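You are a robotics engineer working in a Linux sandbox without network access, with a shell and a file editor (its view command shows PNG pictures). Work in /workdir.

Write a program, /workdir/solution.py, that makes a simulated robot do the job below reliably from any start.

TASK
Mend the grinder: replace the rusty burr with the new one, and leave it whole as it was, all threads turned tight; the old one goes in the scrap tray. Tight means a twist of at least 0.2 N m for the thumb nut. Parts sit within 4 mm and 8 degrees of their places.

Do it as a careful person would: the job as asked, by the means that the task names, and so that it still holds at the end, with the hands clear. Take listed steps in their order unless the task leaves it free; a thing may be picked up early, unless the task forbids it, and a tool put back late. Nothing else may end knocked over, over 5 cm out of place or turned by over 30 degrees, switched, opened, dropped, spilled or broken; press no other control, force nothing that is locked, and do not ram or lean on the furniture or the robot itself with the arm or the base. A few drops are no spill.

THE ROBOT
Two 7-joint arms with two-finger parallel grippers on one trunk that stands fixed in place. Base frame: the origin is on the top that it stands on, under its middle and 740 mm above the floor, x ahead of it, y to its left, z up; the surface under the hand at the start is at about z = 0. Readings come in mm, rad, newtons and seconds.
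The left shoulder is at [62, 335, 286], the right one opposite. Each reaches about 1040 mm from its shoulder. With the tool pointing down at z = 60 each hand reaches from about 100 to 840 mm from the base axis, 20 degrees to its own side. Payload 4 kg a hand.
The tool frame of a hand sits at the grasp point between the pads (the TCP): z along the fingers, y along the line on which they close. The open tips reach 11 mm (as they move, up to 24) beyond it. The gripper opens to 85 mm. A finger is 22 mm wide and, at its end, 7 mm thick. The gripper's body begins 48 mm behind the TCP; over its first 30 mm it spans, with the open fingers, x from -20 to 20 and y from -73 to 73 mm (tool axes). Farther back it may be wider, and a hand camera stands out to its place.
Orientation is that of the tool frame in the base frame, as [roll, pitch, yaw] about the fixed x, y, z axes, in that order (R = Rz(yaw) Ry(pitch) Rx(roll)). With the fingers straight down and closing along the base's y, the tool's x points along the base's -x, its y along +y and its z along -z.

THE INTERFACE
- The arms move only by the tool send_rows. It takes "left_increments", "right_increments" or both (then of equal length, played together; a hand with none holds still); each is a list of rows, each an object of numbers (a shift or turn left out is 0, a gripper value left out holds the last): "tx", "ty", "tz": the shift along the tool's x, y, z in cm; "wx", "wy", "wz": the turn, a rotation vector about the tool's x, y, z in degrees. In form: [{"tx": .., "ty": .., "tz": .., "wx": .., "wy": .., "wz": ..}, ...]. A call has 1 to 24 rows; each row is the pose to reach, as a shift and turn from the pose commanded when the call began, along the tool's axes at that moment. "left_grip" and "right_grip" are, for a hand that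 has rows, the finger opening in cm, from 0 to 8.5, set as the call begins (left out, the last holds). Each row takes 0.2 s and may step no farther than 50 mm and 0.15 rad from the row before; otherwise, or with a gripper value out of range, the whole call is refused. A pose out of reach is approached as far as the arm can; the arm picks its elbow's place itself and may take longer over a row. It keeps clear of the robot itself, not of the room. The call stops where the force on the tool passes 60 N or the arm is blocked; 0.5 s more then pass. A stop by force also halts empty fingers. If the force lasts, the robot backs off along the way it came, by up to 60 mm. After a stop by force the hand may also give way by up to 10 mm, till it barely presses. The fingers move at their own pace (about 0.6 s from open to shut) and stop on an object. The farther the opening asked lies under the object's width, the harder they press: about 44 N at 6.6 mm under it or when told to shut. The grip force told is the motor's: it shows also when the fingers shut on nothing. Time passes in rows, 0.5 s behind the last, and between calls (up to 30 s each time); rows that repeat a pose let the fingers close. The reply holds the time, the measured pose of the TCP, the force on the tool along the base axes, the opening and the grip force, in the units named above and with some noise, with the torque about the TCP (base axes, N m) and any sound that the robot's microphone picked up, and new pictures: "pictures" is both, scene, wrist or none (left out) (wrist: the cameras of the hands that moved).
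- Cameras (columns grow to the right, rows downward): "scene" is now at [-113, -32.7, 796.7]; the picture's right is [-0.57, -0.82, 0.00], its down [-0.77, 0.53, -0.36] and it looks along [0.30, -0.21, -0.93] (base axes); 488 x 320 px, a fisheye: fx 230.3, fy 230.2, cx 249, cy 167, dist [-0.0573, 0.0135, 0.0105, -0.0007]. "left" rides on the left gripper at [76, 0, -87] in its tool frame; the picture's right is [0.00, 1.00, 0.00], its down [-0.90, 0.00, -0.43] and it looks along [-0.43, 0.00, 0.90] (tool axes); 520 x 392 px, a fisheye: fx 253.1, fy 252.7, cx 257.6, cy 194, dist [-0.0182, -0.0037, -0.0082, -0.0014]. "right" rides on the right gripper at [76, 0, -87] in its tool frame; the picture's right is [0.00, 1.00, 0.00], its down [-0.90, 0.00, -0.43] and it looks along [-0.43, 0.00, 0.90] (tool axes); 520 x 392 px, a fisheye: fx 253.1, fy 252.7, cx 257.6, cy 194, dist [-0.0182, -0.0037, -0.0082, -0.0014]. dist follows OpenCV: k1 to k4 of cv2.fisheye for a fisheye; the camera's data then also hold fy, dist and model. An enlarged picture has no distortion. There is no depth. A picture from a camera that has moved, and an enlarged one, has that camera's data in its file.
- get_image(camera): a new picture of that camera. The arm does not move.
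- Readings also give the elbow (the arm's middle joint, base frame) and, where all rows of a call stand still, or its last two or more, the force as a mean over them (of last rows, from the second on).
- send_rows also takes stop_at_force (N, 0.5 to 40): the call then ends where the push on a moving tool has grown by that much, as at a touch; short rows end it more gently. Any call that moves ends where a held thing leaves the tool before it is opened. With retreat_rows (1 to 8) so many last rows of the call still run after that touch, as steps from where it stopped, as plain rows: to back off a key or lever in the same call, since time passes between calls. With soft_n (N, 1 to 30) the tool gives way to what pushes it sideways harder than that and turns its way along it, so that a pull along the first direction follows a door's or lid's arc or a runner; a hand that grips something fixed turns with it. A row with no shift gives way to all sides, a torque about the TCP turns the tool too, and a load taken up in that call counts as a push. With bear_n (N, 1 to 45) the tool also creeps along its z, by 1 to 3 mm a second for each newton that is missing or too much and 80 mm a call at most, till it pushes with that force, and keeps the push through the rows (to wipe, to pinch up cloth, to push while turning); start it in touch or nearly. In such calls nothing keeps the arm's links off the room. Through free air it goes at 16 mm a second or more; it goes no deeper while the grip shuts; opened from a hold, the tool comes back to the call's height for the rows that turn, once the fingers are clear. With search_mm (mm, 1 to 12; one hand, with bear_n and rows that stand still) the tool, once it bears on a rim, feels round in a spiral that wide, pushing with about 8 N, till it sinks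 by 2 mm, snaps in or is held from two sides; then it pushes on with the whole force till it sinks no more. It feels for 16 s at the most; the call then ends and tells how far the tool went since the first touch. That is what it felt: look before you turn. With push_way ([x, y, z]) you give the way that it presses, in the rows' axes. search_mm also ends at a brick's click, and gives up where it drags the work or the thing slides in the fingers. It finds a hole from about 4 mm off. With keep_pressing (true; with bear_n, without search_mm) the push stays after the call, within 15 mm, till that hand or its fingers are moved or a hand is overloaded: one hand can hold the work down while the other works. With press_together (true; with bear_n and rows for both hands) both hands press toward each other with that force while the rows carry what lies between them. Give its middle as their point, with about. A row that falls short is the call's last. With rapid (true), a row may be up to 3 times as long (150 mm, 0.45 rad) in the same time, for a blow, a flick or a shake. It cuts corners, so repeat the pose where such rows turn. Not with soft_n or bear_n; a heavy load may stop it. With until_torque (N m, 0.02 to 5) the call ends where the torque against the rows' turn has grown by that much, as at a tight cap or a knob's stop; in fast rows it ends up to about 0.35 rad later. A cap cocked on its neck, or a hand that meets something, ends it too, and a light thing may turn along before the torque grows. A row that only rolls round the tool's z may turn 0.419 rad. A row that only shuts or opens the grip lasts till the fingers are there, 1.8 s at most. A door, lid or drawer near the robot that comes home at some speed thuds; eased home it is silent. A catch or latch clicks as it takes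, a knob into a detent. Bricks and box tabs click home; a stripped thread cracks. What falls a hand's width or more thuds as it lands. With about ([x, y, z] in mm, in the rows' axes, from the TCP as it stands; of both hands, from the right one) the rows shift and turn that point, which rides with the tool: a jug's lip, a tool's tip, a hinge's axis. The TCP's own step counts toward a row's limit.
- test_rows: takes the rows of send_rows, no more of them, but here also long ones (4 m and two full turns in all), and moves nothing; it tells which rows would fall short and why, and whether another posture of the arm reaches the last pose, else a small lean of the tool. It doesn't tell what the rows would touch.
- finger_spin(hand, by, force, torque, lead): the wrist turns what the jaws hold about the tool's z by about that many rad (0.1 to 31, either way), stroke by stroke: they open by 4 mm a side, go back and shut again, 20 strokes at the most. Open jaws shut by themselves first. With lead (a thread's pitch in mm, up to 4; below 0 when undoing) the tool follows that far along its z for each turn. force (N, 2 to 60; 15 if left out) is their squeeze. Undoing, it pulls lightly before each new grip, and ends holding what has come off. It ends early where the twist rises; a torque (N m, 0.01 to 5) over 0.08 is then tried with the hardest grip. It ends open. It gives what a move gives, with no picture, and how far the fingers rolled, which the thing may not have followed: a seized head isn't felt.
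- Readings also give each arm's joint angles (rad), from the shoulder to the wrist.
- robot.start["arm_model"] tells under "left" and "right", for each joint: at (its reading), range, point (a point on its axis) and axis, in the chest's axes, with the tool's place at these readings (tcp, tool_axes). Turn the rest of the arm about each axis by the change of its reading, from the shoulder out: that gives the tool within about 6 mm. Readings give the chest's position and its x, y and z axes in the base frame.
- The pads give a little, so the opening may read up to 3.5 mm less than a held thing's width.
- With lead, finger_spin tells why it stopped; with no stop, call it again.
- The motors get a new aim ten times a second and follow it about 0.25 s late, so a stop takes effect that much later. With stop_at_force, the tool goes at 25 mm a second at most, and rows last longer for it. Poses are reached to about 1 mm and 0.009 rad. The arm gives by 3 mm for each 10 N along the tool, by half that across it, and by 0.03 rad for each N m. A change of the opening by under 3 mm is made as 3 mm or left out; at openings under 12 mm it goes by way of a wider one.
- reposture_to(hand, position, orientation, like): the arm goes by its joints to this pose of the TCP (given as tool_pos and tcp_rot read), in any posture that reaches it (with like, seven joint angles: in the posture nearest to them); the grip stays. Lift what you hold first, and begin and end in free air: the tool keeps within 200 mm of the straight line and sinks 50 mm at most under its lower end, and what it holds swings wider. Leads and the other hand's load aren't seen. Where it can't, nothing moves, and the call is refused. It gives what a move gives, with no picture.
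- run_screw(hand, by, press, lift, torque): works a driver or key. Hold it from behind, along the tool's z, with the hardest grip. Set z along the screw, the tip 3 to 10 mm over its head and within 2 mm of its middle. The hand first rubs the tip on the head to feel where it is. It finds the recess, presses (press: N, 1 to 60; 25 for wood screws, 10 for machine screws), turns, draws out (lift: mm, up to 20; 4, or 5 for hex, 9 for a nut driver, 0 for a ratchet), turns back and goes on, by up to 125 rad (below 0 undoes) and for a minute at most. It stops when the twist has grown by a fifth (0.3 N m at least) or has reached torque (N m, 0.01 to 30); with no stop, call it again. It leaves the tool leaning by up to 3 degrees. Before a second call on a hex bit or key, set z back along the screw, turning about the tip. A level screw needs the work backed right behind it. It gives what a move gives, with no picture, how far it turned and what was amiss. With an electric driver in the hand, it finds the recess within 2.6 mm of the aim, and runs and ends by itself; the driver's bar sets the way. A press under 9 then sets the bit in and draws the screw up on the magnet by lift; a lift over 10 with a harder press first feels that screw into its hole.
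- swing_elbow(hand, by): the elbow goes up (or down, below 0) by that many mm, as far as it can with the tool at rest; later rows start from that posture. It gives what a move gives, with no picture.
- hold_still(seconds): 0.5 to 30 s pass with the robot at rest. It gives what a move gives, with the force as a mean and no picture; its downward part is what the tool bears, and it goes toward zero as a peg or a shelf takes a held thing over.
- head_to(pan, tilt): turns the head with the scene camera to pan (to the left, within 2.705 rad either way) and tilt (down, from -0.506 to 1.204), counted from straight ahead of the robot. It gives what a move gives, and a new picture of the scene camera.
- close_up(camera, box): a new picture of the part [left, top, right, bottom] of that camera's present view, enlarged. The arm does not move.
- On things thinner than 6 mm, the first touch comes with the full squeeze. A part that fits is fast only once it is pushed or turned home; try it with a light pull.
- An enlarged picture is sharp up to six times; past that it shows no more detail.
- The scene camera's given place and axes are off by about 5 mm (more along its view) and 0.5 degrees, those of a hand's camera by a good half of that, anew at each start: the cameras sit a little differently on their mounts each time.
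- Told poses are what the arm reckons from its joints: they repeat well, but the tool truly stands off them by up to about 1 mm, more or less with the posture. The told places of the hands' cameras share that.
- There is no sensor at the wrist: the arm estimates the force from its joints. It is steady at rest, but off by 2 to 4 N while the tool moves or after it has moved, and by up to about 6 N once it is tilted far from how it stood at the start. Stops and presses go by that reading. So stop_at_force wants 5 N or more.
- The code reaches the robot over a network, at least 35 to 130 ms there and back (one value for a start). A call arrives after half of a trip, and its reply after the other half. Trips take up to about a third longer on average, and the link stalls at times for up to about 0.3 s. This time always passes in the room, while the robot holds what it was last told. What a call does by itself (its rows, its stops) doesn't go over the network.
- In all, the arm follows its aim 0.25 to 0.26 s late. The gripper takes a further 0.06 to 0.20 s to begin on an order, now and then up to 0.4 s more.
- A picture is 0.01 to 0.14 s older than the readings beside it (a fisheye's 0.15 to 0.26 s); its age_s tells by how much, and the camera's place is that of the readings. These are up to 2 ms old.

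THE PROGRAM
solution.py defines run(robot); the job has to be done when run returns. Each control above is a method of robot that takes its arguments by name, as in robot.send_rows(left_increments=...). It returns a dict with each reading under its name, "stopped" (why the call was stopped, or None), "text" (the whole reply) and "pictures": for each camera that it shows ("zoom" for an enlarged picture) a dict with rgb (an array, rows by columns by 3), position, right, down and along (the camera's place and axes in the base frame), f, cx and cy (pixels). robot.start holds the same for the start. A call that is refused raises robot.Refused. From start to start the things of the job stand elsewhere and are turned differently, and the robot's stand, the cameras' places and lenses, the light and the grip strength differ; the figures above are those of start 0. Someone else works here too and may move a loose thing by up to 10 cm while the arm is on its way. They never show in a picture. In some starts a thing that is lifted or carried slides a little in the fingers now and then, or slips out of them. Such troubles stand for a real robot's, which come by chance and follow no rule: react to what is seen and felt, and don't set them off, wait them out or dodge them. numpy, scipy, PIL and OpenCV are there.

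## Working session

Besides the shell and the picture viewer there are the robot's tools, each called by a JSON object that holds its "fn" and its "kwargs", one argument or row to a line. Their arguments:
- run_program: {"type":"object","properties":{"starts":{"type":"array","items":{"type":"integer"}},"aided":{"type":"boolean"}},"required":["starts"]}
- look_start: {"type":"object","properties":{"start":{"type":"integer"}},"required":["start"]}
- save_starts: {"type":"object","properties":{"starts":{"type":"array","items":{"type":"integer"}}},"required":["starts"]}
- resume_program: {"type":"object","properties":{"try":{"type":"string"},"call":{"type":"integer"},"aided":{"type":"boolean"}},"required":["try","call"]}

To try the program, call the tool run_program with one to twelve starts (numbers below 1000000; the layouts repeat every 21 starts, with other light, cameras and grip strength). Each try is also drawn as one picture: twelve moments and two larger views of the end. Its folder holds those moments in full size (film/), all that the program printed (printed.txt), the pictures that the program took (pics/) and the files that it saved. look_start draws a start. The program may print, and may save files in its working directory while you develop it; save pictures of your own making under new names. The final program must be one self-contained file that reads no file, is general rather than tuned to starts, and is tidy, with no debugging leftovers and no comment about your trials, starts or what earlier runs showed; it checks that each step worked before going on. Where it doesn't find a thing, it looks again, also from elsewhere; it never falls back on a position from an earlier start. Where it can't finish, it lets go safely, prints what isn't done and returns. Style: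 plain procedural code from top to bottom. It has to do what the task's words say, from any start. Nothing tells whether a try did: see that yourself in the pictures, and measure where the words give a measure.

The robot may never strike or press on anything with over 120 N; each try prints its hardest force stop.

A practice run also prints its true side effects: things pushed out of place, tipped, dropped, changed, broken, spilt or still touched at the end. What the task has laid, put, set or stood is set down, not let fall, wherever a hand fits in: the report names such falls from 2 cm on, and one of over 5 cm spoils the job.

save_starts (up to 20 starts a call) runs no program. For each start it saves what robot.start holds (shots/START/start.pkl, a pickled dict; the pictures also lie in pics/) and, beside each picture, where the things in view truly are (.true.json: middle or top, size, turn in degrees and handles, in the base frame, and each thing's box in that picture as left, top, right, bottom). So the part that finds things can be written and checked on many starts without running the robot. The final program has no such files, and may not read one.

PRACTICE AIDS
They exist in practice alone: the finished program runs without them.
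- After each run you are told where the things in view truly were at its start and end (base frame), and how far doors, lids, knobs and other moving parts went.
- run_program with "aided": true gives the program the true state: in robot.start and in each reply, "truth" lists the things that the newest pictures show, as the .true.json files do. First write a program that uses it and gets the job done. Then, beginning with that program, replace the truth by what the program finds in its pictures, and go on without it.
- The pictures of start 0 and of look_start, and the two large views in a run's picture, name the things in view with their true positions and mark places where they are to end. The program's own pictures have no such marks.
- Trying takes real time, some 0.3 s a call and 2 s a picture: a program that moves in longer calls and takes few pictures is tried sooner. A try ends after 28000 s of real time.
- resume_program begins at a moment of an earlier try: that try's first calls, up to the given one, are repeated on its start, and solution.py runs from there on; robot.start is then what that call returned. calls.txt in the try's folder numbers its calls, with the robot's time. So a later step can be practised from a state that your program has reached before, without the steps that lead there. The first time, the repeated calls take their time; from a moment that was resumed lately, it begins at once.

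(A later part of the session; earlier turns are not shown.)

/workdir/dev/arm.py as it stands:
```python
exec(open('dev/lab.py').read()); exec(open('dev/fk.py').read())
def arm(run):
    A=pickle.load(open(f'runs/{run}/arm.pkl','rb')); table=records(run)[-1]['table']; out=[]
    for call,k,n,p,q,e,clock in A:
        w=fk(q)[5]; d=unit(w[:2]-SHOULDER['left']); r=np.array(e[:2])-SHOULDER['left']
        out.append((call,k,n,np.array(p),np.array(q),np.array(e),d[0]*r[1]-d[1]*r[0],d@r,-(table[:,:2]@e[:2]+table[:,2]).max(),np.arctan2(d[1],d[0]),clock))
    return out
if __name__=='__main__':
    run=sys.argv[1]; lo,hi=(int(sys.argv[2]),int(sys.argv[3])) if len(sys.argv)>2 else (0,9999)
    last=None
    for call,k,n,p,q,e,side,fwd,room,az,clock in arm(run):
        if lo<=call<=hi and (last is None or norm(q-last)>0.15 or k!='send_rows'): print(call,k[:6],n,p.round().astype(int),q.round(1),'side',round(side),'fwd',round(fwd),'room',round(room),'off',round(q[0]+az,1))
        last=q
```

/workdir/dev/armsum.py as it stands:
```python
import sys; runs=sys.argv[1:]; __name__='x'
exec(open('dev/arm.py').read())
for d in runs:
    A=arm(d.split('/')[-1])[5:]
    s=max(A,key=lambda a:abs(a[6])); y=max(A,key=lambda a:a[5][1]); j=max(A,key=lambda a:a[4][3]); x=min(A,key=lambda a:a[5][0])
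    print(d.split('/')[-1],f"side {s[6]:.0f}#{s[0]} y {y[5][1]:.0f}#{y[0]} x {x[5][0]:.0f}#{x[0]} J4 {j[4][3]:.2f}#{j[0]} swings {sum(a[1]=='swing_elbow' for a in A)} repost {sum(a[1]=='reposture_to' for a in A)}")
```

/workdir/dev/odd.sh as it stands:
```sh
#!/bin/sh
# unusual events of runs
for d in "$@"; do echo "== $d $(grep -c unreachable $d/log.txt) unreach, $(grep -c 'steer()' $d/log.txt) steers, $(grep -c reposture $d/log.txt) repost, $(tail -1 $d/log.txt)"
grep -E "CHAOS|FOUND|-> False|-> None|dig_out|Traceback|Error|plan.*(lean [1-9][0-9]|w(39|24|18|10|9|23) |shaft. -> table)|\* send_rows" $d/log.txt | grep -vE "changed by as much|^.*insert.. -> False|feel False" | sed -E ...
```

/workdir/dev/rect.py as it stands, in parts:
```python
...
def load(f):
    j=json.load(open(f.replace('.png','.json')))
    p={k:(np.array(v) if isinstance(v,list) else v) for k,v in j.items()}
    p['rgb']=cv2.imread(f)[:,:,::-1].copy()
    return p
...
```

{"fn": "run_program", "kwargs": {
  "starts": [63,65,66,67,68,69,70,71,72,73,74,75],
  "aided": true
}}

```text
start 63: the program ran to its end; ended at 586 s after 341 calls; force stops 0; side effects: none; picture: runs/036_start63/film.png
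truly, at the start (base frame, mm): coffee grinder middle [257.0, 125.0, 88.0], turned -97.0 degrees; new burr middle [398.0, 189.0, 24.0], turned 90.0 degrees; bridge bar middle [260.0, 124.0, 148.0], turned -97.0 degrees; grinder crank middle [255.0, 83.0, 174.0], turned -97.0 degrees; thumb nut middle [260.0, 124.0, 173.0], turned -97.0 degrees; rusty burr middle [260.0, 124.0, 118.0], turned -97.0 degrees; scrap top [319.0, -162.0, 4.0], turned -68.0 degrees; leaflet middle [572.0, -44.0, 133.0], turned -82.0 degrees; scrap tray middle [319.0, -162.0, 13.0], turned -68.0 degrees
truly, at the end (base frame, mm): coffee grinder middle [257.0, 125.0, 88.0], turned -97.0 degrees; new burr middle [261.0, 124.0, 118.0], turned 57.0 degrees; bridge bar middle [261.0, 125.0, 148.0], turned -98.0 degrees; grinder crank middle [255.0, 83.0, 173.0], turned -97.0 degrees; thumb nut middle [260.0, 124.0, 173.0], turned 154.0 degrees; rusty burr middle [323.0, -162.0, 28.0], turned -110.0 degrees; scrap top [319.0, -162.0, 4.0], turned -68.0 degrees; scrap tray middle [319.0, -162.0, 13.0], turned -68.0 degrees
Done: the new burr is in, the nut is tight and the rusty burr is in the tray.

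start 65: the program ran to its end; ended at 629 s after 384 calls; force stops 0; side effects: none; picture: runs/036_start65/film.png
truly, at the start (base frame, mm): coffee grinder middle [201.0, 109.0, 88.0], turned -85.0 degrees; new burr middle [356.0, 65.0, 24.0], turned 107.0 degrees; bridge bar middle [204.0, 109.0, 148.0], turned -85.0 degrees; grinder crank middle [208.0, 67.0, 174.0], turned -85.0 degrees; thumb nut middle [204.0, 109.0, 173.0], turned -85.0 degrees; rusty burr middle [204.0, 109.0, 118.0], turned -85.0 degrees; scrap top [352.0, -128.0, 4.0], turned -176.0 degrees; scrap tray middle [352.0, -128.0, 13.0], turned -176.0 degrees; leaflet middle [623.0, 19.0, 133.0], turned -80.0 degrees
truly, at the end (base frame, mm): coffee grinder middle [199.0, 111.0, 88.0], turned -68.0 degrees; new burr middle [203.0, 112.0, 118.0], turned 103.0 degrees; bridge bar middle [202.0, 112.0, 148.0], turned -68.0 degrees; grinder crank middle [218.0, 73.0, 173.0], turned -68.0 degrees; thumb nut middle [202.0, 112.0, 173.0], turned -176.0 degrees; rusty burr middle [351.0, -127.0, 28.0], turned -58.0 degrees; scrap top [352.0, -128.0, 4.0], turned -176.0 degrees
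Done: the new burr is in, the nut is tight and the rusty burr is in the tray.

start 66: the program ran to its end; ended at 854 s after 501 calls; force stops 0; side effects: none; picture: runs/036_start66/film.png
truly, at the start (base frame, mm): coffee grinder middle [195.0, 154.0, 88.0], turned -113.0 degrees; new burr middle [373.0, 70.0, 24.0], turned -101.0 degrees; bridge bar middle [198.0, 153.0, 148.0], turned -113.0 degrees; grinder crank middle [181.0, 114.0, 174.0], turned -113.0 degrees; thumb nut middle [198.0, 153.0, 173.0], turned -113.0 degrees; rusty burr middle [198.0, 153.0, 118.0], turned -113.0 degrees; scrap top [230.0, -113.0, 4.0], turned 155.0 degrees; leaflet middle [602.0, -153.0, 133.0], turned -81.0 degrees; scrap tray middle [230.0, -113.0, 13.0], turned 155.0 degrees
truly, at the end (base frame, mm): coffee grinder middle [195.0, 154.0, 88.0], turned -113.0 degrees; new burr middle [198.0, 153.0, 118.0], turned -96.0 degrees; bridge bar middle [198.0, 154.0, 148.0], turned -113.0 degrees; grinder crank middle [181.0, 115.0, 173.0], turned -114.0 degrees; thumb nut middle [198.0, 153.0, 173.0], turned 169.0 degrees; rusty burr middle [228.0, -114.0, 28.0], turned -135.0 degrees; scrap top [230.0, -113.0, 4.0], turned 155.0 degrees
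Done: the new burr is in, the nut is tight and the rusty burr is in the tray.

start 67: the program ran to its end; ended at 576 s after 342 calls; force stops 0; side effects: none; picture: runs/036_start67/film.png
truly, at the start (base frame, mm): coffee grinder middle [245.0, 115.0, 88.0], turned -81.0 degrees; new burr middle [464.0, 155.0, 24.0], turned -59.0 degrees; bridge bar middle [248.0, 116.0, 148.0], turned -81.0 degrees; grinder crank middle [255.0, 74.0, 174.0], turned -81.0 degrees; thumb nut middle [248.0, 116.0, 173.0], turned -81.0 degrees; rusty burr middle [248.0, 116.0, 118.0], turned -81.0 degrees; scrap top [448.0, 9.0, 4.0], turned 89.0 degrees; scrap tray middle [448.0, 9.0, 13.0], turned 89.0 degrees; leaflet middle [652.0, -109.0, 133.0], turned -98.0 degrees
truly, at the end (base frame, mm): coffee grinder middle [245.0, 115.0, 88.0], turned -81.0 degrees; new burr middle [248.0, 115.0, 118.0], turned -69.0 degrees; bridge bar middle [249.0, 116.0, 148.0], turned -81.0 degrees; grinder crank middle [255.0, 75.0, 173.0], turned -81.0 degrees; thumb nut middle [248.0, 116.0, 173.0], turned 169.0 degrees; rusty burr middle [449.0, 8.0, 28.0], turned -83.0 degrees; scrap top [448.0, 9.0, 4.0], turned 89.0 degrees
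Done: the new burr is in, the nut is tight and the rusty burr is in the tray.

start 68: the program ran to its end; ended at 608 s after 358 calls; force stops 0; side effects: none; picture: runs/036_start68/film.png
truly, at the start (base frame, mm): coffee grinder middle [320.0, 172.0, 88.0], turned -43.0 degrees; new burr middle [134.0, 21.0, 24.0], turned -26.0 degrees; bridge bar middle [322.0, 175.0, 148.0], turned -43.0 degrees; grinder crank middle [353.0, 146.0, 174.0], turned -43.0 degrees; thumb nut middle [322.0, 175.0, 173.0], turned -43.0 degrees; rusty burr middle [322.0, 175.0, 118.0], turned -43.0 degrees; scrap top [360.0, -219.0, 4.0], turned -74.0 degrees; leaflet middle [674.0, -103.0, 133.0], turned -86.0 degrees; scrap tray middle [360.0, -219.0, 13.0], turned -74.0 degrees
truly, at the end (base frame, mm): coffee grinder middle [320.0, 172.0, 88.0], turned -43.0 degrees; new burr middle [323.0, 175.0, 118.0], turned -42.0 degrees; bridge bar middle [323.0, 175.0, 148.0], turned -43.0 degrees; grinder crank middle [353.0, 146.0, 173.0], turned -43.0 degrees; thumb nut middle [322.0, 175.0, 173.0], turned -151.0 degrees; rusty burr middle [360.0, -223.0, 28.0], turned -74.0 degrees; scrap top [360.0, -219.0, 4.0], turned -74.0 degrees; scrap tray middle [360.0, -219.0, 13.0], turned -74.0 degrees
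Done: the new burr is in, the nut is tight and the rusty burr is in the tray.

start 69: the program ran to its end; ended at 601 s after 373 calls; force stops 0; side effects: none; picture: runs/036_start69/film.png
truly, at the start (base frame, mm): coffee grinder middle [425.0, 228.0, 88.0], turned -106.0 degrees; new burr middle [212.0, 50.0, 24.0], turned -119.0 degrees; bridge bar middle [428.0, 227.0, 148.0], turned -106.0 degrees; grinder crank middle [417.0, 186.0, 174.0], turned -106.0 degrees; thumb nut middle [428.0, 227.0, 173.0], turned -106.0 degrees; rusty burr middle [428.0, 227.0, 118.0], turned -106.0 degrees; scrap top [273.0, -202.0, 4.0], turned -67.0 degrees; scrap tray middle [273.0, -202.0, 13.0], turned -67.0 degrees; leaflet middle [674.0, -112.0, 133.0], turned -91.0 degrees
truly, at the end (base frame, mm): coffee grinder middle [425.0, 228.0, 88.0], turned -106.0 degrees; new burr middle [428.0, 227.0, 118.0], turned -90.0 degrees; bridge bar middle [429.0, 226.0, 148.0], turned -106.0 degrees; grinder crank middle [417.0, 187.0, 173.0], turned -106.0 degrees; thumb nut middle [428.0, 227.0, 173.0], turned 113.0 degrees; rusty burr middle [275.0, -204.0, 28.0], turned -146.0 degrees; scrap top [273.0, -202.0, 4.0], turned -67.0 degrees; scrap tray middle [273.0, -202.0, 13.0], turned -67.0 degrees
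Done: the new burr is in, the nut is tight and the rusty burr is in the tray.

start 70: the program ran to its end; ended at 568 s after 334 calls; force stops 0; side effects: none; picture: runs/036_start70/film.png
truly, at the start (base frame, mm): coffee grinder middle [287.0, 228.0, 88.0], turned -89.0 degrees; new burr middle [140.0, 5.0, 24.0], turned -40.0 degrees; bridge bar middle [291.0, 228.0, 148.0], turned -89.0 degrees; grinder crank middle [292.0, 186.0, 174.0], turned -89.0 degrees; thumb nut middle [291.0, 228.0, 173.0], turned -89.0 degrees; rusty burr middle [291.0, 228.0, 118.0], turned -89.0 degrees; scrap top [286.0, -97.0, 4.0], turned -27.0 degrees; leaflet middle [573.0, -54.0, 133.0], turned -76.0 degrees; scrap tray middle [286.0, -97.0, 13.0], turned -27.0 degrees
truly, at the end (base frame, mm): coffee grinder middle [287.0, 228.0, 88.0], turned -89.0 degrees; new burr middle [291.0, 228.0, 118.0], turned 11.0 degrees; bridge bar middle [291.0, 227.0, 148.0], turned -88.0 degrees; grinder crank middle [292.0, 186.0, 173.0], turned -89.0 degrees; thumb nut middle [291.0, 228.0, 173.0], turned 171.0 degrees; rusty burr middle [286.0, -97.0, 28.0], turned -141.0 degrees; scrap top [286.0, -97.0, 4.0], turned -27.0 degrees
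Done: the new burr is in, the nut is tight and the rusty burr is in the tray.

start 71: the program ran to its end; ended at 552 s after 341 calls; force stops 0; side effects: none; picture: runs/036_start71/film.png
truly, at the start (base frame, mm): coffee grinder middle [305.0, 162.0, 88.0], turned -77.0 degrees; new burr middle [286.0, -31.0, 24.0], turned -17.0 degrees; bridge bar middle [308.0, 163.0, 148.0], turned -77.0 degrees; grinder crank middle [318.0, 122.0, 174.0], turned -77.0 degrees; thumb nut middle [308.0, 163.0, 173.0], turned -77.0 degrees; rusty burr middle [308.0, 163.0, 118.0], turned -77.0 degrees; scrap top [285.0, -158.0, 4.0], turned 99.0 degrees; leaflet middle [598.0, -159.0, 133.0], turned -86.0 degrees; scrap tray middle [285.0, -158.0, 13.0], turned 99.0 degrees
truly, at the end (base frame, mm): coffee grinder middle [305.0, 162.0, 88.0], turned -77.0 degrees; new burr middle [308.0, 163.0, 118.0], turned -10.0 degrees; bridge bar middle [309.0, 162.0, 148.0], turned -77.0 degrees; grinder crank middle [318.0, 122.0, 173.0], turned -76.0 degrees; thumb nut middle [308.0, 163.0, 173.0], turned 173.0 degrees; rusty burr middle [284.0, -158.0, 28.0], turned -112.0 degrees; scrap top [285.0, -158.0, 4.0], turned 99.0 degrees
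Done: the new burr is in, the nut is tight and the rusty burr is in the tray.

start 72: the program ran to its end; ended at 597 s after 357 calls; force stops 0; side effects: none; picture: runs/036_start72/film.png
truly, at the start (base frame, mm): coffee grinder middle [279.0, 253.0, 88.0], turned -35.0 degrees; new burr middle [88.0, 229.0, 24.0], turned -10.0 degrees; bridge bar middle [281.0, 255.0, 148.0], turned -35.0 degrees; grinder crank middle [315.0, 231.0, 174.0], turned -35.0 degrees; thumb nut middle [281.0, 255.0, 173.0], turned -35.0 degrees; rusty burr middle [281.0, 255.0, 118.0], turned -35.0 degrees; scrap top [163.0, -21.0, 4.0], turned -135.0 degrees; leaflet middle [431.0, -74.0, 133.0], turned -95.0 degrees; scrap tray middle [163.0, -21.0, 13.0], turned -135.0 degrees
truly, at the end (base frame, mm): coffee grinder middle [279.0, 252.0, 88.0], turned -35.0 degrees; new burr middle [281.0, 256.0, 118.0], turned -48.0 degrees; bridge bar middle [282.0, 255.0, 148.0], turned -35.0 degrees; grinder crank middle [315.0, 231.0, 173.0], turned -35.0 degrees; thumb nut middle [281.0, 255.0, 173.0], turned -150.0 degrees; rusty burr middle [162.0, -21.0, 28.0], turned -95.0 degrees; scrap top [163.0, -21.0, 4.0], turned -135.0 degrees; leaflet middle [431.0, -74.0, 133.0], turned -95.0 degrees
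Done: the new burr is in, the nut is tight and the rusty burr is in the tray.

start 73: the program ran to its end; ended at 633 s after 377 calls; force stops 0; side effects: none; picture: runs/036_start73/film.png
truly, at the start (base frame, mm): coffee grinder middle [302.0, 198.0, 88.0], turned -82.0 degrees; new burr middle [158.0, 64.0, 24.0], turned -76.0 degrees; bridge bar middle [305.0, 199.0, 148.0], turned -82.0 degrees; grinder crank middle [311.0, 157.0, 174.0], turned -82.0 degrees; thumb nut middle [305.0, 199.0, 173.0], turned -82.0 degrees; rusty burr middle [305.0, 199.0, 118.0], turned -82.0 degrees; scrap top [304.0, -161.0, 4.0], turned -84.0 degrees; leaflet middle [506.0, -1.0, 133.0], turned -89.0 degrees; scrap tray middle [304.0, -161.0, 13.0], turned -84.0 degrees
truly, at the end (base frame, mm): coffee grinder middle [302.0, 199.0, 88.0], turned -82.0 degrees; new burr middle [305.0, 200.0, 118.0], turned -49.0 degrees; bridge bar middle [305.0, 199.0, 148.0], turned -82.0 degrees; grinder crank middle [311.0, 158.0, 173.0], turned -82.0 degrees; thumb nut middle [305.0, 199.0, 173.0], turned 172.0 degrees; rusty burr middle [302.0, -162.0, 28.0], turned -114.0 degrees; scrap top [304.0, -161.0, 4.0], turned -84.0 degrees
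Done: the new burr is in, the nut is tight and the rusty burr is in the tray.

start 74: the program ran to its end; ended at 592 s after 356 calls; force stops 0; side effects: none; picture: runs/036_start74/film.png
truly, at the start (base frame, mm): coffee grinder middle [391.0, 142.0, 88.0], turned -95.0 degrees; new burr middle [302.0, -14.0, 24.0], turned 104.0 degrees; bridge bar middle [394.0, 142.0, 148.0], turned -95.0 degrees; grinder crank middle [390.0, 100.0, 174.0], turned -95.0 degrees; thumb nut middle [394.0, 142.0, 173.0], turned -95.0 degrees; rusty burr middle [394.0, 142.0, 118.0], turned -95.0 degrees; scrap top [211.0, 120.0, 4.0], turned -85.0 degrees; leaflet middle [614.0, -48.0, 133.0], turned -82.0 degrees; scrap tray middle [211.0, 120.0, 13.0], turned -85.0 degrees
truly, at the end (base frame, mm): coffee grinder middle [391.0, 142.0, 88.0], turned -95.0 degrees; new burr middle [394.0, 141.0, 118.0], turned 143.0 degrees; bridge bar middle [394.0, 141.0, 148.0], turned -95.0 degrees; grinder crank middle [391.0, 100.0, 173.0], turned -95.0 degrees; thumb nut middle [394.0, 142.0, 173.0], turned -112.0 degrees; rusty burr middle [210.0, 119.0, 28.0], turned -134.0 degrees; scrap top [211.0, 120.0, 4.0], turned -85.0 degrees
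Done: the new burr is in, the nut is tight and the rusty burr is in the tray.

start 75: the program ran to its end; ended at 559 s after 342 calls; force stops 0; side effects: none; picture: runs/036_start75/film.png
truly, at the start (base frame, mm): coffee grinder middle [414.0, 232.0, 88.0], turned -42.0 degrees; new burr middle [297.0, 75.0, 24.0], turned -148.0 degrees; bridge bar middle [416.0, 235.0, 148.0], turned -42.0 degrees; grinder crank middle [447.0, 206.0, 174.0], turned -42.0 degrees; thumb nut middle [416.0, 235.0, 173.0], turned -42.0 degrees; rusty burr middle [416.0, 235.0, 118.0], turned -42.0 degrees; scrap top [183.0, -124.0, 4.0], turned -51.0 degrees; leaflet middle [485.0, -184.0, 133.0], turned -94.0 degrees
truly, at the end (base frame, mm): coffee grinder middle [414.0, 232.0, 88.0], turned -42.0 degrees; new burr middle [416.0, 235.0, 118.0], turned -113.0 degrees; bridge bar middle [416.0, 235.0, 148.0], turned -42.0 degrees; grinder crank middle [447.0, 207.0, 173.0], turned -41.0 degrees; thumb nut middle [416.0, 235.0, 173.0], turned -151.0 degrees; rusty burr middle [184.0, -124.0, 28.0], turned -98.0 degrees; scrap top [183.0, -124.0, 4.0], turned -51.0 degrees; leaflet middle [485.0, -184.0, 133.0], turned -94.0 degrees
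Done: the new burr is in, the nut is tight and the rusty burr is in the tray.
```

```bash
cd /workdir; N=24 dev/odd.sh runs/036_*; python3 dev/armsum.py runs/036_*
```

```text
== runs/036_start63 0 unreach, 4 steers, 0 repost,  585.5 #341  cpu 41
== runs/036_start65 0 unreach, 4 steers, 2 repost,  629.1 #384  cpu 45
#172 pick(old burr,22) -> False w=9.5
#179 FOUND old burr rel [-0, -1, 118] h-80 t0.4 [true d[0.1, 0.5, -0.6] h-89 t0]
#191 * [203, 109.7, 181.8] w 6.8 ['r10 the held thing left the tool
#191 pick(old burr,22) -> False w=6.8
#198 FOUND old burr rel [-0, 0, 118] h-61 t0.3 [true d[0.6, -0.2, 0.9] h-77 t0]
== runs/036_start66 0 unreach, 4 steers, 1 repost,  854.2 #501  cpu 109
#240 * [267.2, 169.7, 222.3] w 0.0 ['heard: thud', 'r12 the held thing left the tool
#257 FOUND crank rel [122, 1, 13] h-58 t85.3 [true d[0.4, -0, 1.7] h-63 t80]
#259 plan(crank,shaft) -> table w24 lean 31 twist -117
#270 * [432, 207.8, 114.9] w 0.0 ['r12 the held thing left the tool
#283 FOUND crank rel [130, 32, 13] h-96 t79.8 [true d[0.2, 0.4, 0.2] h-90 t80]
#285 plan(crank,shaft) -> table w24 lean 10 twist 35
#312 FOUND crank rel [228, 145, 13] h-68 t77.7 [true d[-1.3, 0.1, -0.4] h-53 t80]
#314 plan(crank,shaft) -> table w24 lean 18 twist 48
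#324 * [457.6, 269.6, 94.2] w 0.0 ['r9 the held thing left the tool
#333 FOUND crank rel [202, 161, 13] h-106 t80.8 [true d[-1, 0.4, -1.1] h-118 t80]
#335 plan(crank,shaft) -> table w24 lean 6 twist -19
#363 FOUND crank rel [227, 143, 21] h-51 t0.0 [true d[0.1, -0.4, -0.5] h-49 t0]
#382 FOUND crank rel [221, 50, 21] h-59 t0.0 [true d[0.4, -0.2, -0.5] h-57 t0]
#382 pick(crank,22) -> False w=85.2
#414 * [245.7, 84.6, 398] w 40.3 ['left hand out of reach, approached as far as the arm can: row 9 (row 9: joint 6, 7 at its end (
== runs/036_start67 0 unreach, 4 steers, 0 repost,  575.9 #342  cpu 41
== runs/036_start68 0 unreach, 4 steers, 2 repost,  607.9 #358  cpu 42
#191 FOUND old burr rel [38, -399, 28] h-76 t0.0 [true d[0.8, 0.5, 0] h-74 t0]
== runs/036_start69 0 unreach, 4 steers, 0 repost,  600.6 #373  cpu 48
#190 pick(new burr,22) -> False w=34.8
#209 FOUND new burr rel [-192, -87, 24] h-0 t0.0 [true d[-1, 0.3, 0] h-115 t0]
#209 pick(new burr,22) -> False w=85.2
== runs/036_start70 0 unreach, 4 steers, 0 repost,  568.5 #334  cpu 42
== runs/036_start71 0 unreach, 4 steers, 0 repost,  552.1 #341  cpu 42
== runs/036_start72 0 unreach, 4 steers, 0 repost,  597.4 #357  cpu 44
#178 plan(new burr,shaft) -> table w22 lean 30 twist 7
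== runs/036_start73 0 unreach, 4 steers, 1 repost,  633.1 #377  cpu 47
#190 pick(new burr,22) -> False w=34.8
#204 FOUND new burr rel [-88, -147, 24] h-3 t0.0 [true d[-0.5, 0.2, 0] h-73 t0]
#204 pick(new burr,22) -> False w=85.2
== runs/036_start74 0 unreach, 4 steers, 0 repost,  591.5 #356  cpu 45
== runs/036_start75 0 unreach, 4 steers, 0 repost,  559.4 #342  cpu 42
#104 * [469.6, 380.9, 175.4] w 0.0 ['heard: thud', 'r8 the held thing left the tool
#114 FOUND nut rel [155, -23, 12] h28 t0.0 [true d[-0, -0, -0.5] h-123 t0]
036_start63 side 109#40 y 387#40 x 28#340 J4 2.29#239 swings 2 repost 0
036_start65 side 245#44 y 396#44 x -26#16 J4 2.32#240 swings 1 repost 2
036_start66 side 312#404 y 586#367 x -96#50 J4 2.43#345 swings 15 repost 1
036_start67 side 78#335 y 363#13 x 28#6 J4 2.33#130 swings 0 repost 0
036_start68 side 109#350 y 388#350 x 35#358 J4 2.34#157 swings 1 repost 2
036_start69 side 103#366 y 393#366 x 28#6 J4 2.44#217 swings 0 repost 0
036_start70 side 66#167 y 405#128 x 24#188 J4 2.33#163 swings 0 repost 0
036_start71 side 98#335 y 374#334 x 29#6 J4 2.21#166 swings 0 repost 0
036_start72 side 63#184 y 363#15 x 13#85 J4 2.43#184 swings 0 repost 0
036_start73 side -82#286 y 376#55 x 30#6 J4 2.38#187 swings 0 repost 1
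036_start74 side 188#332 y 424#242 x 27#356 J4 2.42#179 swings 5 repost 0
036_start75 side -126#24 y 418#333 x 28#341 J4 2.35#152 swings 3 repost 0
```

```bash
cd /workdir; awk -F'#' '{split($2,a," "); if (a[1]>=155 && a[1]<=222) print}' runs/036_start65/log.txt | sed -E 's/ +/ /g; s/; the commanded.*//' | cut -c1-175; python3 - <<'E'
import pickle,numpy as np
for a in pickle.load(open('runs/036_start65/arm.pkl','rb')):
    if 162<=a[0]<=193: print(a[0],a[1][:6],a[2],a[3],a[6])
E
```

```text
 274.5 #156 feel True aim [390.0, 320.4, 21.5] off [0.62, -0.61, 2.9] F [0.5, 0.2, 5.5]
 278.5 #160 fit bar left[160] q=0.89 e=0.89 c=0.90 [390.9, 319.6, 0.0] h-43 t0.0 [true d[-0.1, 0.6, 0.0] h-43 t0]
 278.5 #160 bring(old burr,tray)
 278.5 #162 plan(old burr,tray) -> tray w22 lean 0 twist -13 grip [-0.0, 0.0, 54.7]
 283.9 #166 fit body left[165, 166] q=0.61 e=0.61 c=0.78 [204.4, 109.1, -0.0] h-86 t0.0 [true d[3.4, 0.1, -0.0] h-85 t0]
 283.9 #167 fit old burr left[167] q=0.59 e=0.59 c=0.99 [204.2, 108.6, 93.8] h-83 t0.1 [true d[0.2, -0.3, -0.2] h-85 t0]
 292.8 #172 * send_rows [202.9, 110.8, 167.1] F [-2.1, 3.4, -1.3] w 9.5 ["stopped in row 8 (left hand): the force on the tool changed by as much as was asked
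 292.8 #172 lose(old burr) -> [203.0, 111.0, 113.0]
 292.8 #172 pick(old burr,22) -> False w=9.5
 292.8 #172 search(old burr)
 298.3 #178 fit body left[177, 178] q=0.64 e=0.64 c=0.62 [202.4, 111.9, -0.0] h-84 t0.0 [true d[3.4, 0.9, -0.0] h-84 t0]
 298.3 #179 search_shaft(old burr)
 298.3 #179 fit old burr left[179] q=0.62 e=0.62 c=0.98 [202.2, 111.6, 93.4] h-80 t0.4 [true d[0.1, 0.5, -0.6] h-89 t0]
 298.3 #179 FOUND old burr rel [-0.0, -1.0, 118.0] [202.2, 111.6, 93.4] h-80 t0.4 [true d[0.1, 0.5, -0.6] h-89 t0]
 298.3 #181 plan(old burr,tray) -> tray w22 lean 0 twist -7 grip [-0.0, 0.0, 54.7]
 302.5 #185 fit body left[184, 185] q=0.67 e=0.67 c=0.74 [202.5, 111.7, 0.0] h-84 t0.0 [true d[3.5, 0.7, 0.0] h-84 t0]
 302.5 #186 fit old burr left[186] q=0.61 e=0.61 c=0.99 [202.2, 111.1, 94.3] h-73 t0.1 [true d[0.2, 0.1, 0.3] h-89 t0]
 312.2 #191 * send_rows [203.0, 109.7, 181.8] F [2.4, -2.6, -0.3] w 6.8 ['stopped in row 10 (left hand): the held thing left the tool
 312.2 #191 lose(old burr) -> [202.0, 111.0, 127.0]
 312.2 #191 pick(old burr,22) -> False w=6.8
 312.2 #191 search(old burr)
 317.1 #197 fit body left[196, 197] q=0.68 e=0.68 c=0.59 [202.4, 111.6, -0.0] h-69 t0.0 [true d[3.4, 1.6, -0.0] h-68 t0]
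 317.1 #198 search_shaft(old burr)
 317.1 #198 fit old burr left[198] q=0.55 e=0.55 c=0.96 [202.6, 111.6, 94.9] h-61 t0.3 [true d[0.6, -0.2, 0.9] h-77 t0]
 317.1 #198 FOUND old burr rel [-0.0, 0.0, 118.0] [202.6, 111.6, 94.9] h-61 t0.3 [true d[0.6, -0.2, 0.9] h-77 t0]
 317.1 #200 plan(old burr,tray) -> tray w22 lean 0 twist -18 grip [0.0, 0.0, 54.7]
 321.8 #204 fit body left[203, 204] q=0.67 e=0.67 c=0.76 [202.3, 111.7, 0.0] h-69 t0.0 [true d[3.3, 1.7, 0.0] h-68 t0]
 321.8 #205 fit old burr left[205] q=0.58 e=0.58 c=0.99 [202.6, 112.0, 94.5] h-61 t0.1 [true d[0.6, 0.0, 0.5] h-77 t0]
 334.0 #210 feel True aim [202.6, 112.0, 242.7] off [-0.36, 1.16, -0.13] F [-0.9, 0.7, -0.4]
 334.0 #210 pick(old burr,22) -> True w=22.0
 334.0 #210 set_down(tray)
 338.1 #213 fit tray left[213] q=0.70 e=0.70 c=0.89 [352.1, -127.4, -0.0] h4 t0.0 [true d[0.1, 0.6, -0.5] h-176 t0]
 338.1 #214 fit old burr left[214] held q=0.56 e=0.56 c=0.97 [352.0, -127.0, 47.0] h-43 t0.5 [true d[0.9, 0.2, -0.0] h-58 t0]
 338.1 #214 see_held() -> True in hand [1.84, -0.22, 54.2] tilt 0.9
 342.3 #216 feel True aim [351.8, -127.4, 55.2] off [-0.33, 1.59, 3.58] F [-1.7, 1.5, 7.6]
 346.8 #220 fit old burr left[220] q=0.61 e=0.61 c=0.99 [351.5, -126.5, 4.0] h-47 t0.0 [true d[0.5, 0.5, 0.0] h-58 t0]
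 346.8 #220 bring(new burr,shaft)
 346.8 #222 plan(new burr,shaft) -> shaft w22 lean 0 twist -5 grip [0.0, 0.0, 54.7]
163 send_r 1 [390.7, 320.0, 81.3] 280.1
164 send_r 16 [203.8, 109.2, 208.6] 283.9
168 send_r 1 [203.7, 109.2, 208.6] 286.2
169 send_r 3 [204.3, 108.8, 178.4] 287.4
170 send_r 8 [204.1, 108.9, 148.2] 289.6
171 send_r 1 [204.2, 108.9, 148.2] 290.6
172 send_r 24 [202.9, 110.8, 167.1] 292.8
173 hold_s 0 [202.8, 110.8, 167.1] 294.4
174 send_r 1 [203.2, 111.1, 167.4] 296.2
176 send_r 7 [205.1, 108.6, 276.3] 298.3
182 send_r 1 [205.1, 108.6, 276.2] 300.8
183 send_r 5 [202.8, 109.6, 208.7] 302.5
187 send_r 1 [202.8, 110.1, 208.7] 305.0
188 send_r 3 [202.9, 110.1, 179.7] 306.2
189 send_r 8 [203.2, 109.4, 149.3] 308.4
190 send_r 1 [203.2, 109.5, 149.2] 309.4
191 send_r 24 [203.0, 109.7, 181.8] 312.2
192 hold_s 0 [203.0, 109.7, 181.8] 313.8
193 send_r 1 [202.5, 111.2, 181.4] 315.2
```

```bash
cd /workdir && awk -F'#' '{split($2,a," "); if (a[1]>=225 && a[1]<=450) print}' runs/036_start66/log.txt | grep -vE "fit body|q=0\.[0-2]|search_shaft|lose" | sed -E 's/ +/ /g; s/; the commanded.*//' | cut -c1-165
```

```text
 365.2 #228 fit bar left[228] q=0.74 e=0.74 c=0.98 [198.0, 154.0, 143.0] h-115 t0.3 [true d[0.1, 1.0, -0.0] h-113 t0]
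 365.2 #228 insert() -> True
 365.2 #228 bring(crank,shaft)
 365.2 #230 plan(crank,shaft) -> shaft w22 lean 0 twist -87 grip [1.0, 0.0, 25.2]
 371.0 #233 fit crank left[233] q=0.65 e=0.65 c=0.90 [393.7, 282.3, 0.0] h-96 t0.0 [true d[-0.9, 0.5, -0.5] h-95 t0]
 379.3 #238 feel True aim [393.6, 281.3, 55.2] off [0.81, -1.19, -0.4] F [-0.4, -0.6, -2.9]
 379.3 #238 pick(crank,22) -> True w=22.0
 379.3 #238 insert()
 382.4 #240 * send_rows [267.2, 169.7, 222.3] F [-1.6, 0.3, -0.6] w 0.0 ['heard: thud', 'stopped in row 12 (left hand): the held thing left the tool
 382.4 #240 insert() -> False
 382.4 #240 search(crank)
 393.9 #251 fit crank left[251] q=0.54 e=0.54 c=0.96 [320.7, 199.5, 9.7] h-80 t80.3 [true d[0.2, -1.3, -1.8] h-63 t80]
 393.9 #252 fit crank left[252] q=0.52 e=0.52 c=0.98 [320.7, 199.8, 9.0] h-77 t80.3 [true d[0.2, -1.0, -2.1] h-63 t80]
 393.9 #253 fit crank left[253] q=-0.12 e=0.22 c=0.00 [257.7, -161.7, 27.2] h162 t16.9 [true d[-105.2, -300.0, 24.3] h-63 t80]
 393.9 #254 fit crank left[254] q=-0.03 e=0.27 c=0.00 [260.9, -85.5, 4.7] h157 t24.3 [true d[-85.7, -219.0, 24.3] h-63 t80]
 408.6 #257 fit crank left[257] q=0.57 e=0.57 c=0.97 [321.2, 200.7, 12.6] h-58 t85.3 [true d[0.4, -0.0, 1.7] h-63 t80]
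 408.6 #257 FOUND crank rel [122.0, 1.0, 13.0] [321.2, 200.7, 12.6] h-58 t85.3 [true d[0.4, -0.0, 1.7] h-63 t80]
 408.6 #259 plan(crank,shaft) -> table w24 lean 31 twist -117 grip [94.0, 19.0, 35.9]
 421.4 #262 swing [364.9, 198.0, 543.9] -> [257.9, 132.0, 600.0] None
 421.4 #263 fit crank left[263] q=0.58 e=0.58 c=0.89 [320.8, 202.5, 10.2] h-83 t80.2 [true d[0.6, 1.7, -1.7] h-63 t80]
 433.2 #268 feel True aim [332.6, 102.7, 59.6] off [-0.14, 0.14, -0.05] F [-1.0, -0.7, -3.0]
 433.2 #268 pick(crank,24) -> True w=23.6
 433.2 #268 set_down(table)
 436.3 #270 * send_rows [432.0, 207.8, 114.9] F [-1.6, -1.1, -0.4] w 0.0 ['stopped in row 12 (left hand): the held thing left the tool
 436.3 #270 search(crank)
 446.0 #277 fit crank left[277] q=0.52 e=0.52 c=0.96 [346.9, 229.4, 8.5] h-102 t79.3 [true d[-2.4, 2.8, -2.1] h-90 t80]
 446.0 #278 fit crank left[278] q=0.45 e=0.52 c=0.97 [346.7, 229.3, 7.8] h-100 t79.6 [true d[-2.4, 2.6, -2.7] h-90 t80]
 446.0 #279 fit crank left[279] q=-0.11 e=0.27 c=0.00 [253.8, -156.7, 1.1] h56 t23.6 [true d[-58.8, -315.2, 23.5] h-90 t80]
 446.0 #280 fit crank left[280] q=-0.14 e=0.15 c=0.00 [225.2, -50.0, 4.0] h-51 t0.0 [true d[-76.2, -267.6, 11.5] h-90 t80]
 460.2 #283 fit crank left[283] q=0.55 e=0.55 c=0.94 [349.1, 227.2, 10.2] h-96 t79.8 [true d[0.2, 0.4, 0.2] h-90 t80]
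 460.2 #283 FOUND crank rel [130.0, 32.0, 13.0] [349.1, 227.2, 10.2] h-96 t79.8 [true d[0.2, 0.4, 0.2] h-90 t80]
 460.2 #285 plan(crank,shaft) -> table w24 lean 10 twist 35 grip [83.0, 19.7, 30.0]
 468.4 #288 fit crank left[288] q=0.55 e=0.55 c=0.95 [349.6, 226.6, 9.7] h-94 t80.6 [true d[0.7, -0.2, -0.3] h-90 t80]
 479.3 #293 feel True aim [321.9, 143.8, 63.3] off [-0.04, 0.51, -0.39] F [-1.1, 0.2, -2.6]
 479.3 #293 pick(crank,24) -> True w=23.9
 479.3 #293 set_down(table)
 482.9 #296 fit crank left[296] held q=0.61 e=0.61 c=0.79 [419.5, 344.7, 54.6] h-56 t57.4 [true d[-0.6, 0.3, 0.4] h-56 t59]
 482.9 #296 see_held() -> True in hand [29.19, -83.37, 19.73] tilt 87.5
 486.9 #298 feel True aim [453.6, 266.5, 38.1] off [0.21, 0.28, 0.71] F [-0.5, -1.6, 2.3]
 490.9 #301 search(crank)
 497.4 #307 fit crank left[307] q=0.56 e=0.60 c=0.97 [417.3, 344.9, 11.0] h-85 t84.7 [true d[-1.0, 0.8, -2.4] h-53 t80]
 497.4 #308 fit crank left[308] q=-0.11 e=0.28 c=0.00 [246.5, -43.2, 33.4] h-116 t27.8 [true d[-199.1, -383.4, 24.2] h-53 t80]
 497.4 #309 fit crank left[309] q=-0.14 e=0.18 c=0.00 [224.0, -48.3, 4.0] h-46 t0.0 [true d[-173.0, -376.7, 11.5] h-53 t80]
 508.1 #312 fit crank left[312] q=0.55 e=0.55 c=0.94 [416.2, 344.1, 10.5] h-68 t77.7 [true d[-1.3, 0.1, -0.4] h-53 t80]
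 508.1 #312 FOUND crank rel [228.0, 145.0, 13.0] [416.2, 344.1, 10.5] h-68 t77.7 [true d[-1.3, 0.1, -0.4] h-53 t80]
 508.1 #314 plan(crank,shaft) -> table w24 lean 18 twist 48 grip [83.0, 17.1, 39.8]
 515.3 #317 fit crank left[317] q=0.45 e=0.45 c=0.95 [417.4, 345.5, 10.7] h-66 t80.4 [true d[-0.0, 1.5, -0.5] h-53 t80]
 526.1 #322 feel True aim [437.5, 256.3, 61.0] off [0.24, -0.01, 0.21] F [0.9, -0.1, -2.5]
 526.1 #322 pick(crank,24) -> True w=23.9
 526.1 #322 set_down(table)
 528.5 #324 * send_rows [457.6, 269.6, 94.2] F [-1.0, -1.4, 0.8] w 0.0 ['stopped in row 9 (left hand): the held thing left the tool
 528.5 #324 search(crank)
 535.2 #330 fit crank left[330] q=0.62 e=0.62 c=0.72 [402.5, 362.4, 10.3] h-103 t80.7 [true d[-0.7, 1.7, -1.4] h-118 t80]
 540.7 #333 fit crank left[333] q=0.64 e=0.64 c=0.87 [402.1, 361.0, 10.3] h-106 t80.8 [true d[-1.0, 0.4, -1.1] h-118 t80]
 540.7 #333 FOUND crank rel [202.0, 161.0, 13.0] [402.1, 361.0, 10.3] h-106 t80.8 [true d[-1.0, 0.4, -1.1] h-118 t80]
 540.7 #335 plan(crank,shaft) -> table w24 lean 6 twist -19 grip [83.0, -19.0, 35.1]
 547.6 #338 fit crank left[338] q=0.55 e=0.60 c=0.91 [403.2, 361.7, 9.1] h-101 t80.9 [true d[-0.3, 1.1, -2.9] h-118 t80]
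 558.4 #343 feel True aim [388.6, 272.9, 58.9] off [-0.34, 0.18, 0.12] F [-3.0, -0.9, -3.8]
 558.4 #343 pick(crank,24) -> True w=23.6
 558.4 #343 set_down(table)
 567.5 #346 swing [103.2, -4.2, 538.0] -> [191.9, 101.0, 613.1] None
 567.5 #347 fit crank left[347] held q=0.48 e=0.48 c=0.84 [405.5, 334.0, 37.8] h-55 t10.3 [true d[0.5, 2.0, -5.3] h-53 t8]
 567.5 #347 see_held() -> True in hand [-31.69, -82.7, 43.02] tilt 55.1
 572.2 #350 feel True aim [452.5, 265.2, 54.1] off [0.12, 0.29, -0.57] F [-1.2, -1.9, 1.1]
 576.2 #353 search(crank)
 582.8 #359 fit crank left[359] q=0.60 e=0.60 c=0.95 [398.9, 328.6, -0.0] h-50 t0.0 [true d[0.8, 0.2, -0.5] h-49 t0]
 590.2 #362 swing [241.0, 465.1, 641.0] -> [215.2, 351.2, 676.9] None
 590.2 #363 fit crank left[363] q=0.69 e=0.69 c=0.94 [398.3, 328.0, -0.0] h-51 t0.0 [true d[0.1, -0.4, -0.5] h-49 t0]
 590.2 #363 FOUND crank rel [227.0, 143.0, 21.0] [398.3, 328.0, -0.0] h-51 t0.0 [true d[0.1, -0.4, -0.5] h-49 t0]
 590.2 #365 plan(crank,shaft) -> shaft w22 lean 0 twist -49 grip [1.0, 0.0, 25.2]
 596.2 #368 swing [285.1, 585.9, 532.0] -> [266.1, 532.0, 591.8] None
 596.2 #369 search(crank)
 600.2 #372 swing [266.1, 533.0, 591.7] -> [266.1, 533.0, 591.7] None
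 601.2 #374 swing [266.1, 533.0, 591.7] -> [266.1, 533.0, 591.7] None
 607.4 #376 swing [208.0, 519.9, 630.9] -> [128.9, 386.1, 696.8] None
 607.4 #378 fit crank left[378] q=0.74 e=0.74 c=0.92 [395.9, 239.7, -0.0] h-59 t0.0 [true d[-1.3, 0.7, -0.5] h-57 t0]
 615.4 #381 swing [294.9, 439.9, 617.0] -> [225.8, 314.9, 672.1] None
 615.4 #382 fit crank left[382] q=0.69 e=0.69 c=0.93 [397.6, 238.7, -0.0] h-59 t0.0 [true d[0.4, -0.2, -0.5] h-57 t0]
 615.4 #382 FOUND crank rel [221.0, 50.0, 21.0] [397.6, 238.7, -0.0] h-59 t0.0 [true d[0.4, -0.2, -0.5] h-57 t0]
 615.4 #382 pick(crank,22) -> False w=85.2
 615.4 #384 plan(crank,shaft) -> shaft w22 lean 0 twist -43 grip [1.0, 0.0, 25.2]
 621.2 #387 swing [327.0, 490.1, 568.8] -> [304.1, 449.9, 606.9] None
 621.2 #388 fit crank left[388] q=0.68 e=0.68 c=0.93 [396.6, 238.2, -0.0] h-59 t0.0 [true d[-0.5, -0.7, -0.5] h-57 t0]
 629.1 #393 feel True aim [397.1, 237.3, 55.2] off [0.38, 0.97, 0.0] F [-1.2, -0.8, -2.1]
 629.1 #393 pick(crank,22) -> True w=22.0
 629.1 #393 insert()
 630.7 #395 swing [336.0, 463.0, 573.9] -> [314.0, 415.1, 610.0] None
 635.6 #397 swing [412.1, 380.9, 510.1] -> [363.0, 418.0, 565.0] None
 635.6 #400 fit crank left[400] held q=0.70 e=0.70 c=0.99 [199.3, 153.6, 198.6] h-115 t0.5 [true d[-0.9, -0.3, 0.2] h-114 t0]
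 635.6 #400 see_held() -> True in hand [-0.82, -0.33, 24.95] tilt 0.3
 638.4 #401 feel True aim [197.6, 151.7, 203.9] off [0.59, 0.53, 0.35] F [-1.3, -2.0, 0.0]
 639.2 #402 feel True aim [197.2, 151.3, 203.9] off [0.8, -0.39, -0.15] F [-1.3, -2.4, 0.0]
 640.0 #403 feel True aim [196.9, 151.8, 203.9] off [-0.12, 0.07, 0.55] F [-0.9, -3.0, -1.4]
 640.0 #403 steer() -> err [-0.81, 0.23, 0.55] bias [-0.12, 0.0] ang 0.18
 643.4 #404 * send_rows [197.5, 151.8, 178.0] F [0.1, -2.6, 1.1] w 22.0 ["stopped in row 12 (left hand): the force on the tool changed by as much as was asked
 643.4 #404 feel False aim [197.5, 151.7, 174.9] off [0.01, 0.13, 3.05] F [0.1, -2.6, 1.1]
 643.4 #405 fit crank left[405] held q=0.71 e=0.71 c=0.99 [198.0, 152.8, 153.4] h-115 t0.2 [true d[-0.6, 0.7, -0.0] h-113 t0]
 643.4 #405 see_held() -> True in hand [-1.17, -0.15, 24.63] tilt 0.2
 647.4 #411 fit crank left[411] q=0.79 e=0.79 c=0.99 [198.3, 152.4, 153.5] h-115 t0.3 [true d[-0.5, -0.6, 0.2] h-114 t0]
 647.4 #411 insert() -> True
 647.4 #411 bring(nut,shaft)
 649.9 #412 swing [404.0, 387.9, 520.9] -> [354.0, 423.0, 573.0] None
 650.8 #413 swing [354.0, 423.0, 573.0] -> [355.1, 423.1, 572.0] None
 653.2 #414 * send_rows [245.7, 84.6, 398.0] F [0.5, -0.4, -0.3] w 40.3 ['left hand out of reach, approached as far as the arm can: row 9 (row 9: joint 6, 7 at its e
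 654.1 #415 swing [381.0, 327.2, 558.8] -> [379.9, 328.0, 559.1] None
 667.8 #416 reposture [0.056, 0.876, -2.208, 1.566, -2.37, -2.046, 3.058] -> [0.482, 0.023, -0.44, 1.541, 0.005, 1.583, 1.066] None
 667.8 #418 plan(nut,shaft) -> shaft w25 lean 0 twist 10 grip [-0.0, 0.0, 26.7]
 674.1 #421 fit nut left[421] q=0.71 e=0.71 c=0.97 [289.4, 19.7, 0.0] h-58 t0.0 [true d[0.4, 0.7, -0.5] h-177 t0]
 682.7 #426 feel True aim [289.4, 19.7, 56.7] off [0.83, -0.05, 0.8] F [-1.8, 0.3, -2.0]
 682.7 #426 pick(nut,25) -> True w=26.0
 682.7 #426 insert()
 686.2 #431 fit nut left[431] held q=0.78 e=0.78 c=0.91 [199.9, 152.8, 197.9] h-50 t0.5 [true d[-0.1, 0.9, 0.4] h-168 t0]
 686.2 #431 see_held() -> True in hand [-0.25, 0.29, 26.89] tilt 0.4
 689.2 #432 feel True aim [198.2, 153.1, 205.9] off [0.3, -0.23, -0.49] F [-0.2, -0.7, -0.3]
 690.0 #433 feel True aim [198.0, 153.3, 205.9] off [1.01, -0.39, -0.09] F [-0.3, -0.7, -0.3]
 690.8 #434 feel True aim [197.4, 153.5, 205.9] off [0.57, 0.74, -0.49] F [0.0, -1.1, -0.6]
 690.8 #434 steer() -> err [-0.2, 1.07, -0.49] bias [-0.63, -0.42] ang 0.50
 692.8 #435 * send_rows [198.3, 152.7, 194.7] F [0.0, -1.2, 1.8] w 25.7 ["stopped in row 6 (left hand): the force on the tool changed by as much as was asked
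 692.8 #435 feel False aim [197.6, 152.7, 191.9] off [0.72, -0.01, 2.81] F [0.0, -1.2, 1.8]
 692.8 #436 fit nut left[436] held q=0.79 e=0.79 c=0.90 [197.9, 153.3, 167.8] h-55 t0.2 [true d[-0.1, 0.3, 0.3] h-173 t0]
 692.8 #436 see_held() -> True in hand [-0.75, 0.06, 26.91] tilt 0.6
 696.9 #442 fit nut left[442] q=0.73 e=0.73 c=0.94 [198.4, 153.2, 168.4] h-55 t0.2 [true d[0.4, 0.2, 0.9] h-173 t0]
 696.9 #442 insert() -> True
 696.9 #442 tighten_nut()
 696.9 #442 spin_nut(-8)
 704.1 #447 fit nut left[447] q=0.86 e=0.86 c=0.84 [198.0, 153.6, 168.4] h-55 t0.1 [true d[0.0, 0.6, 0.9] h-173 t0]
```

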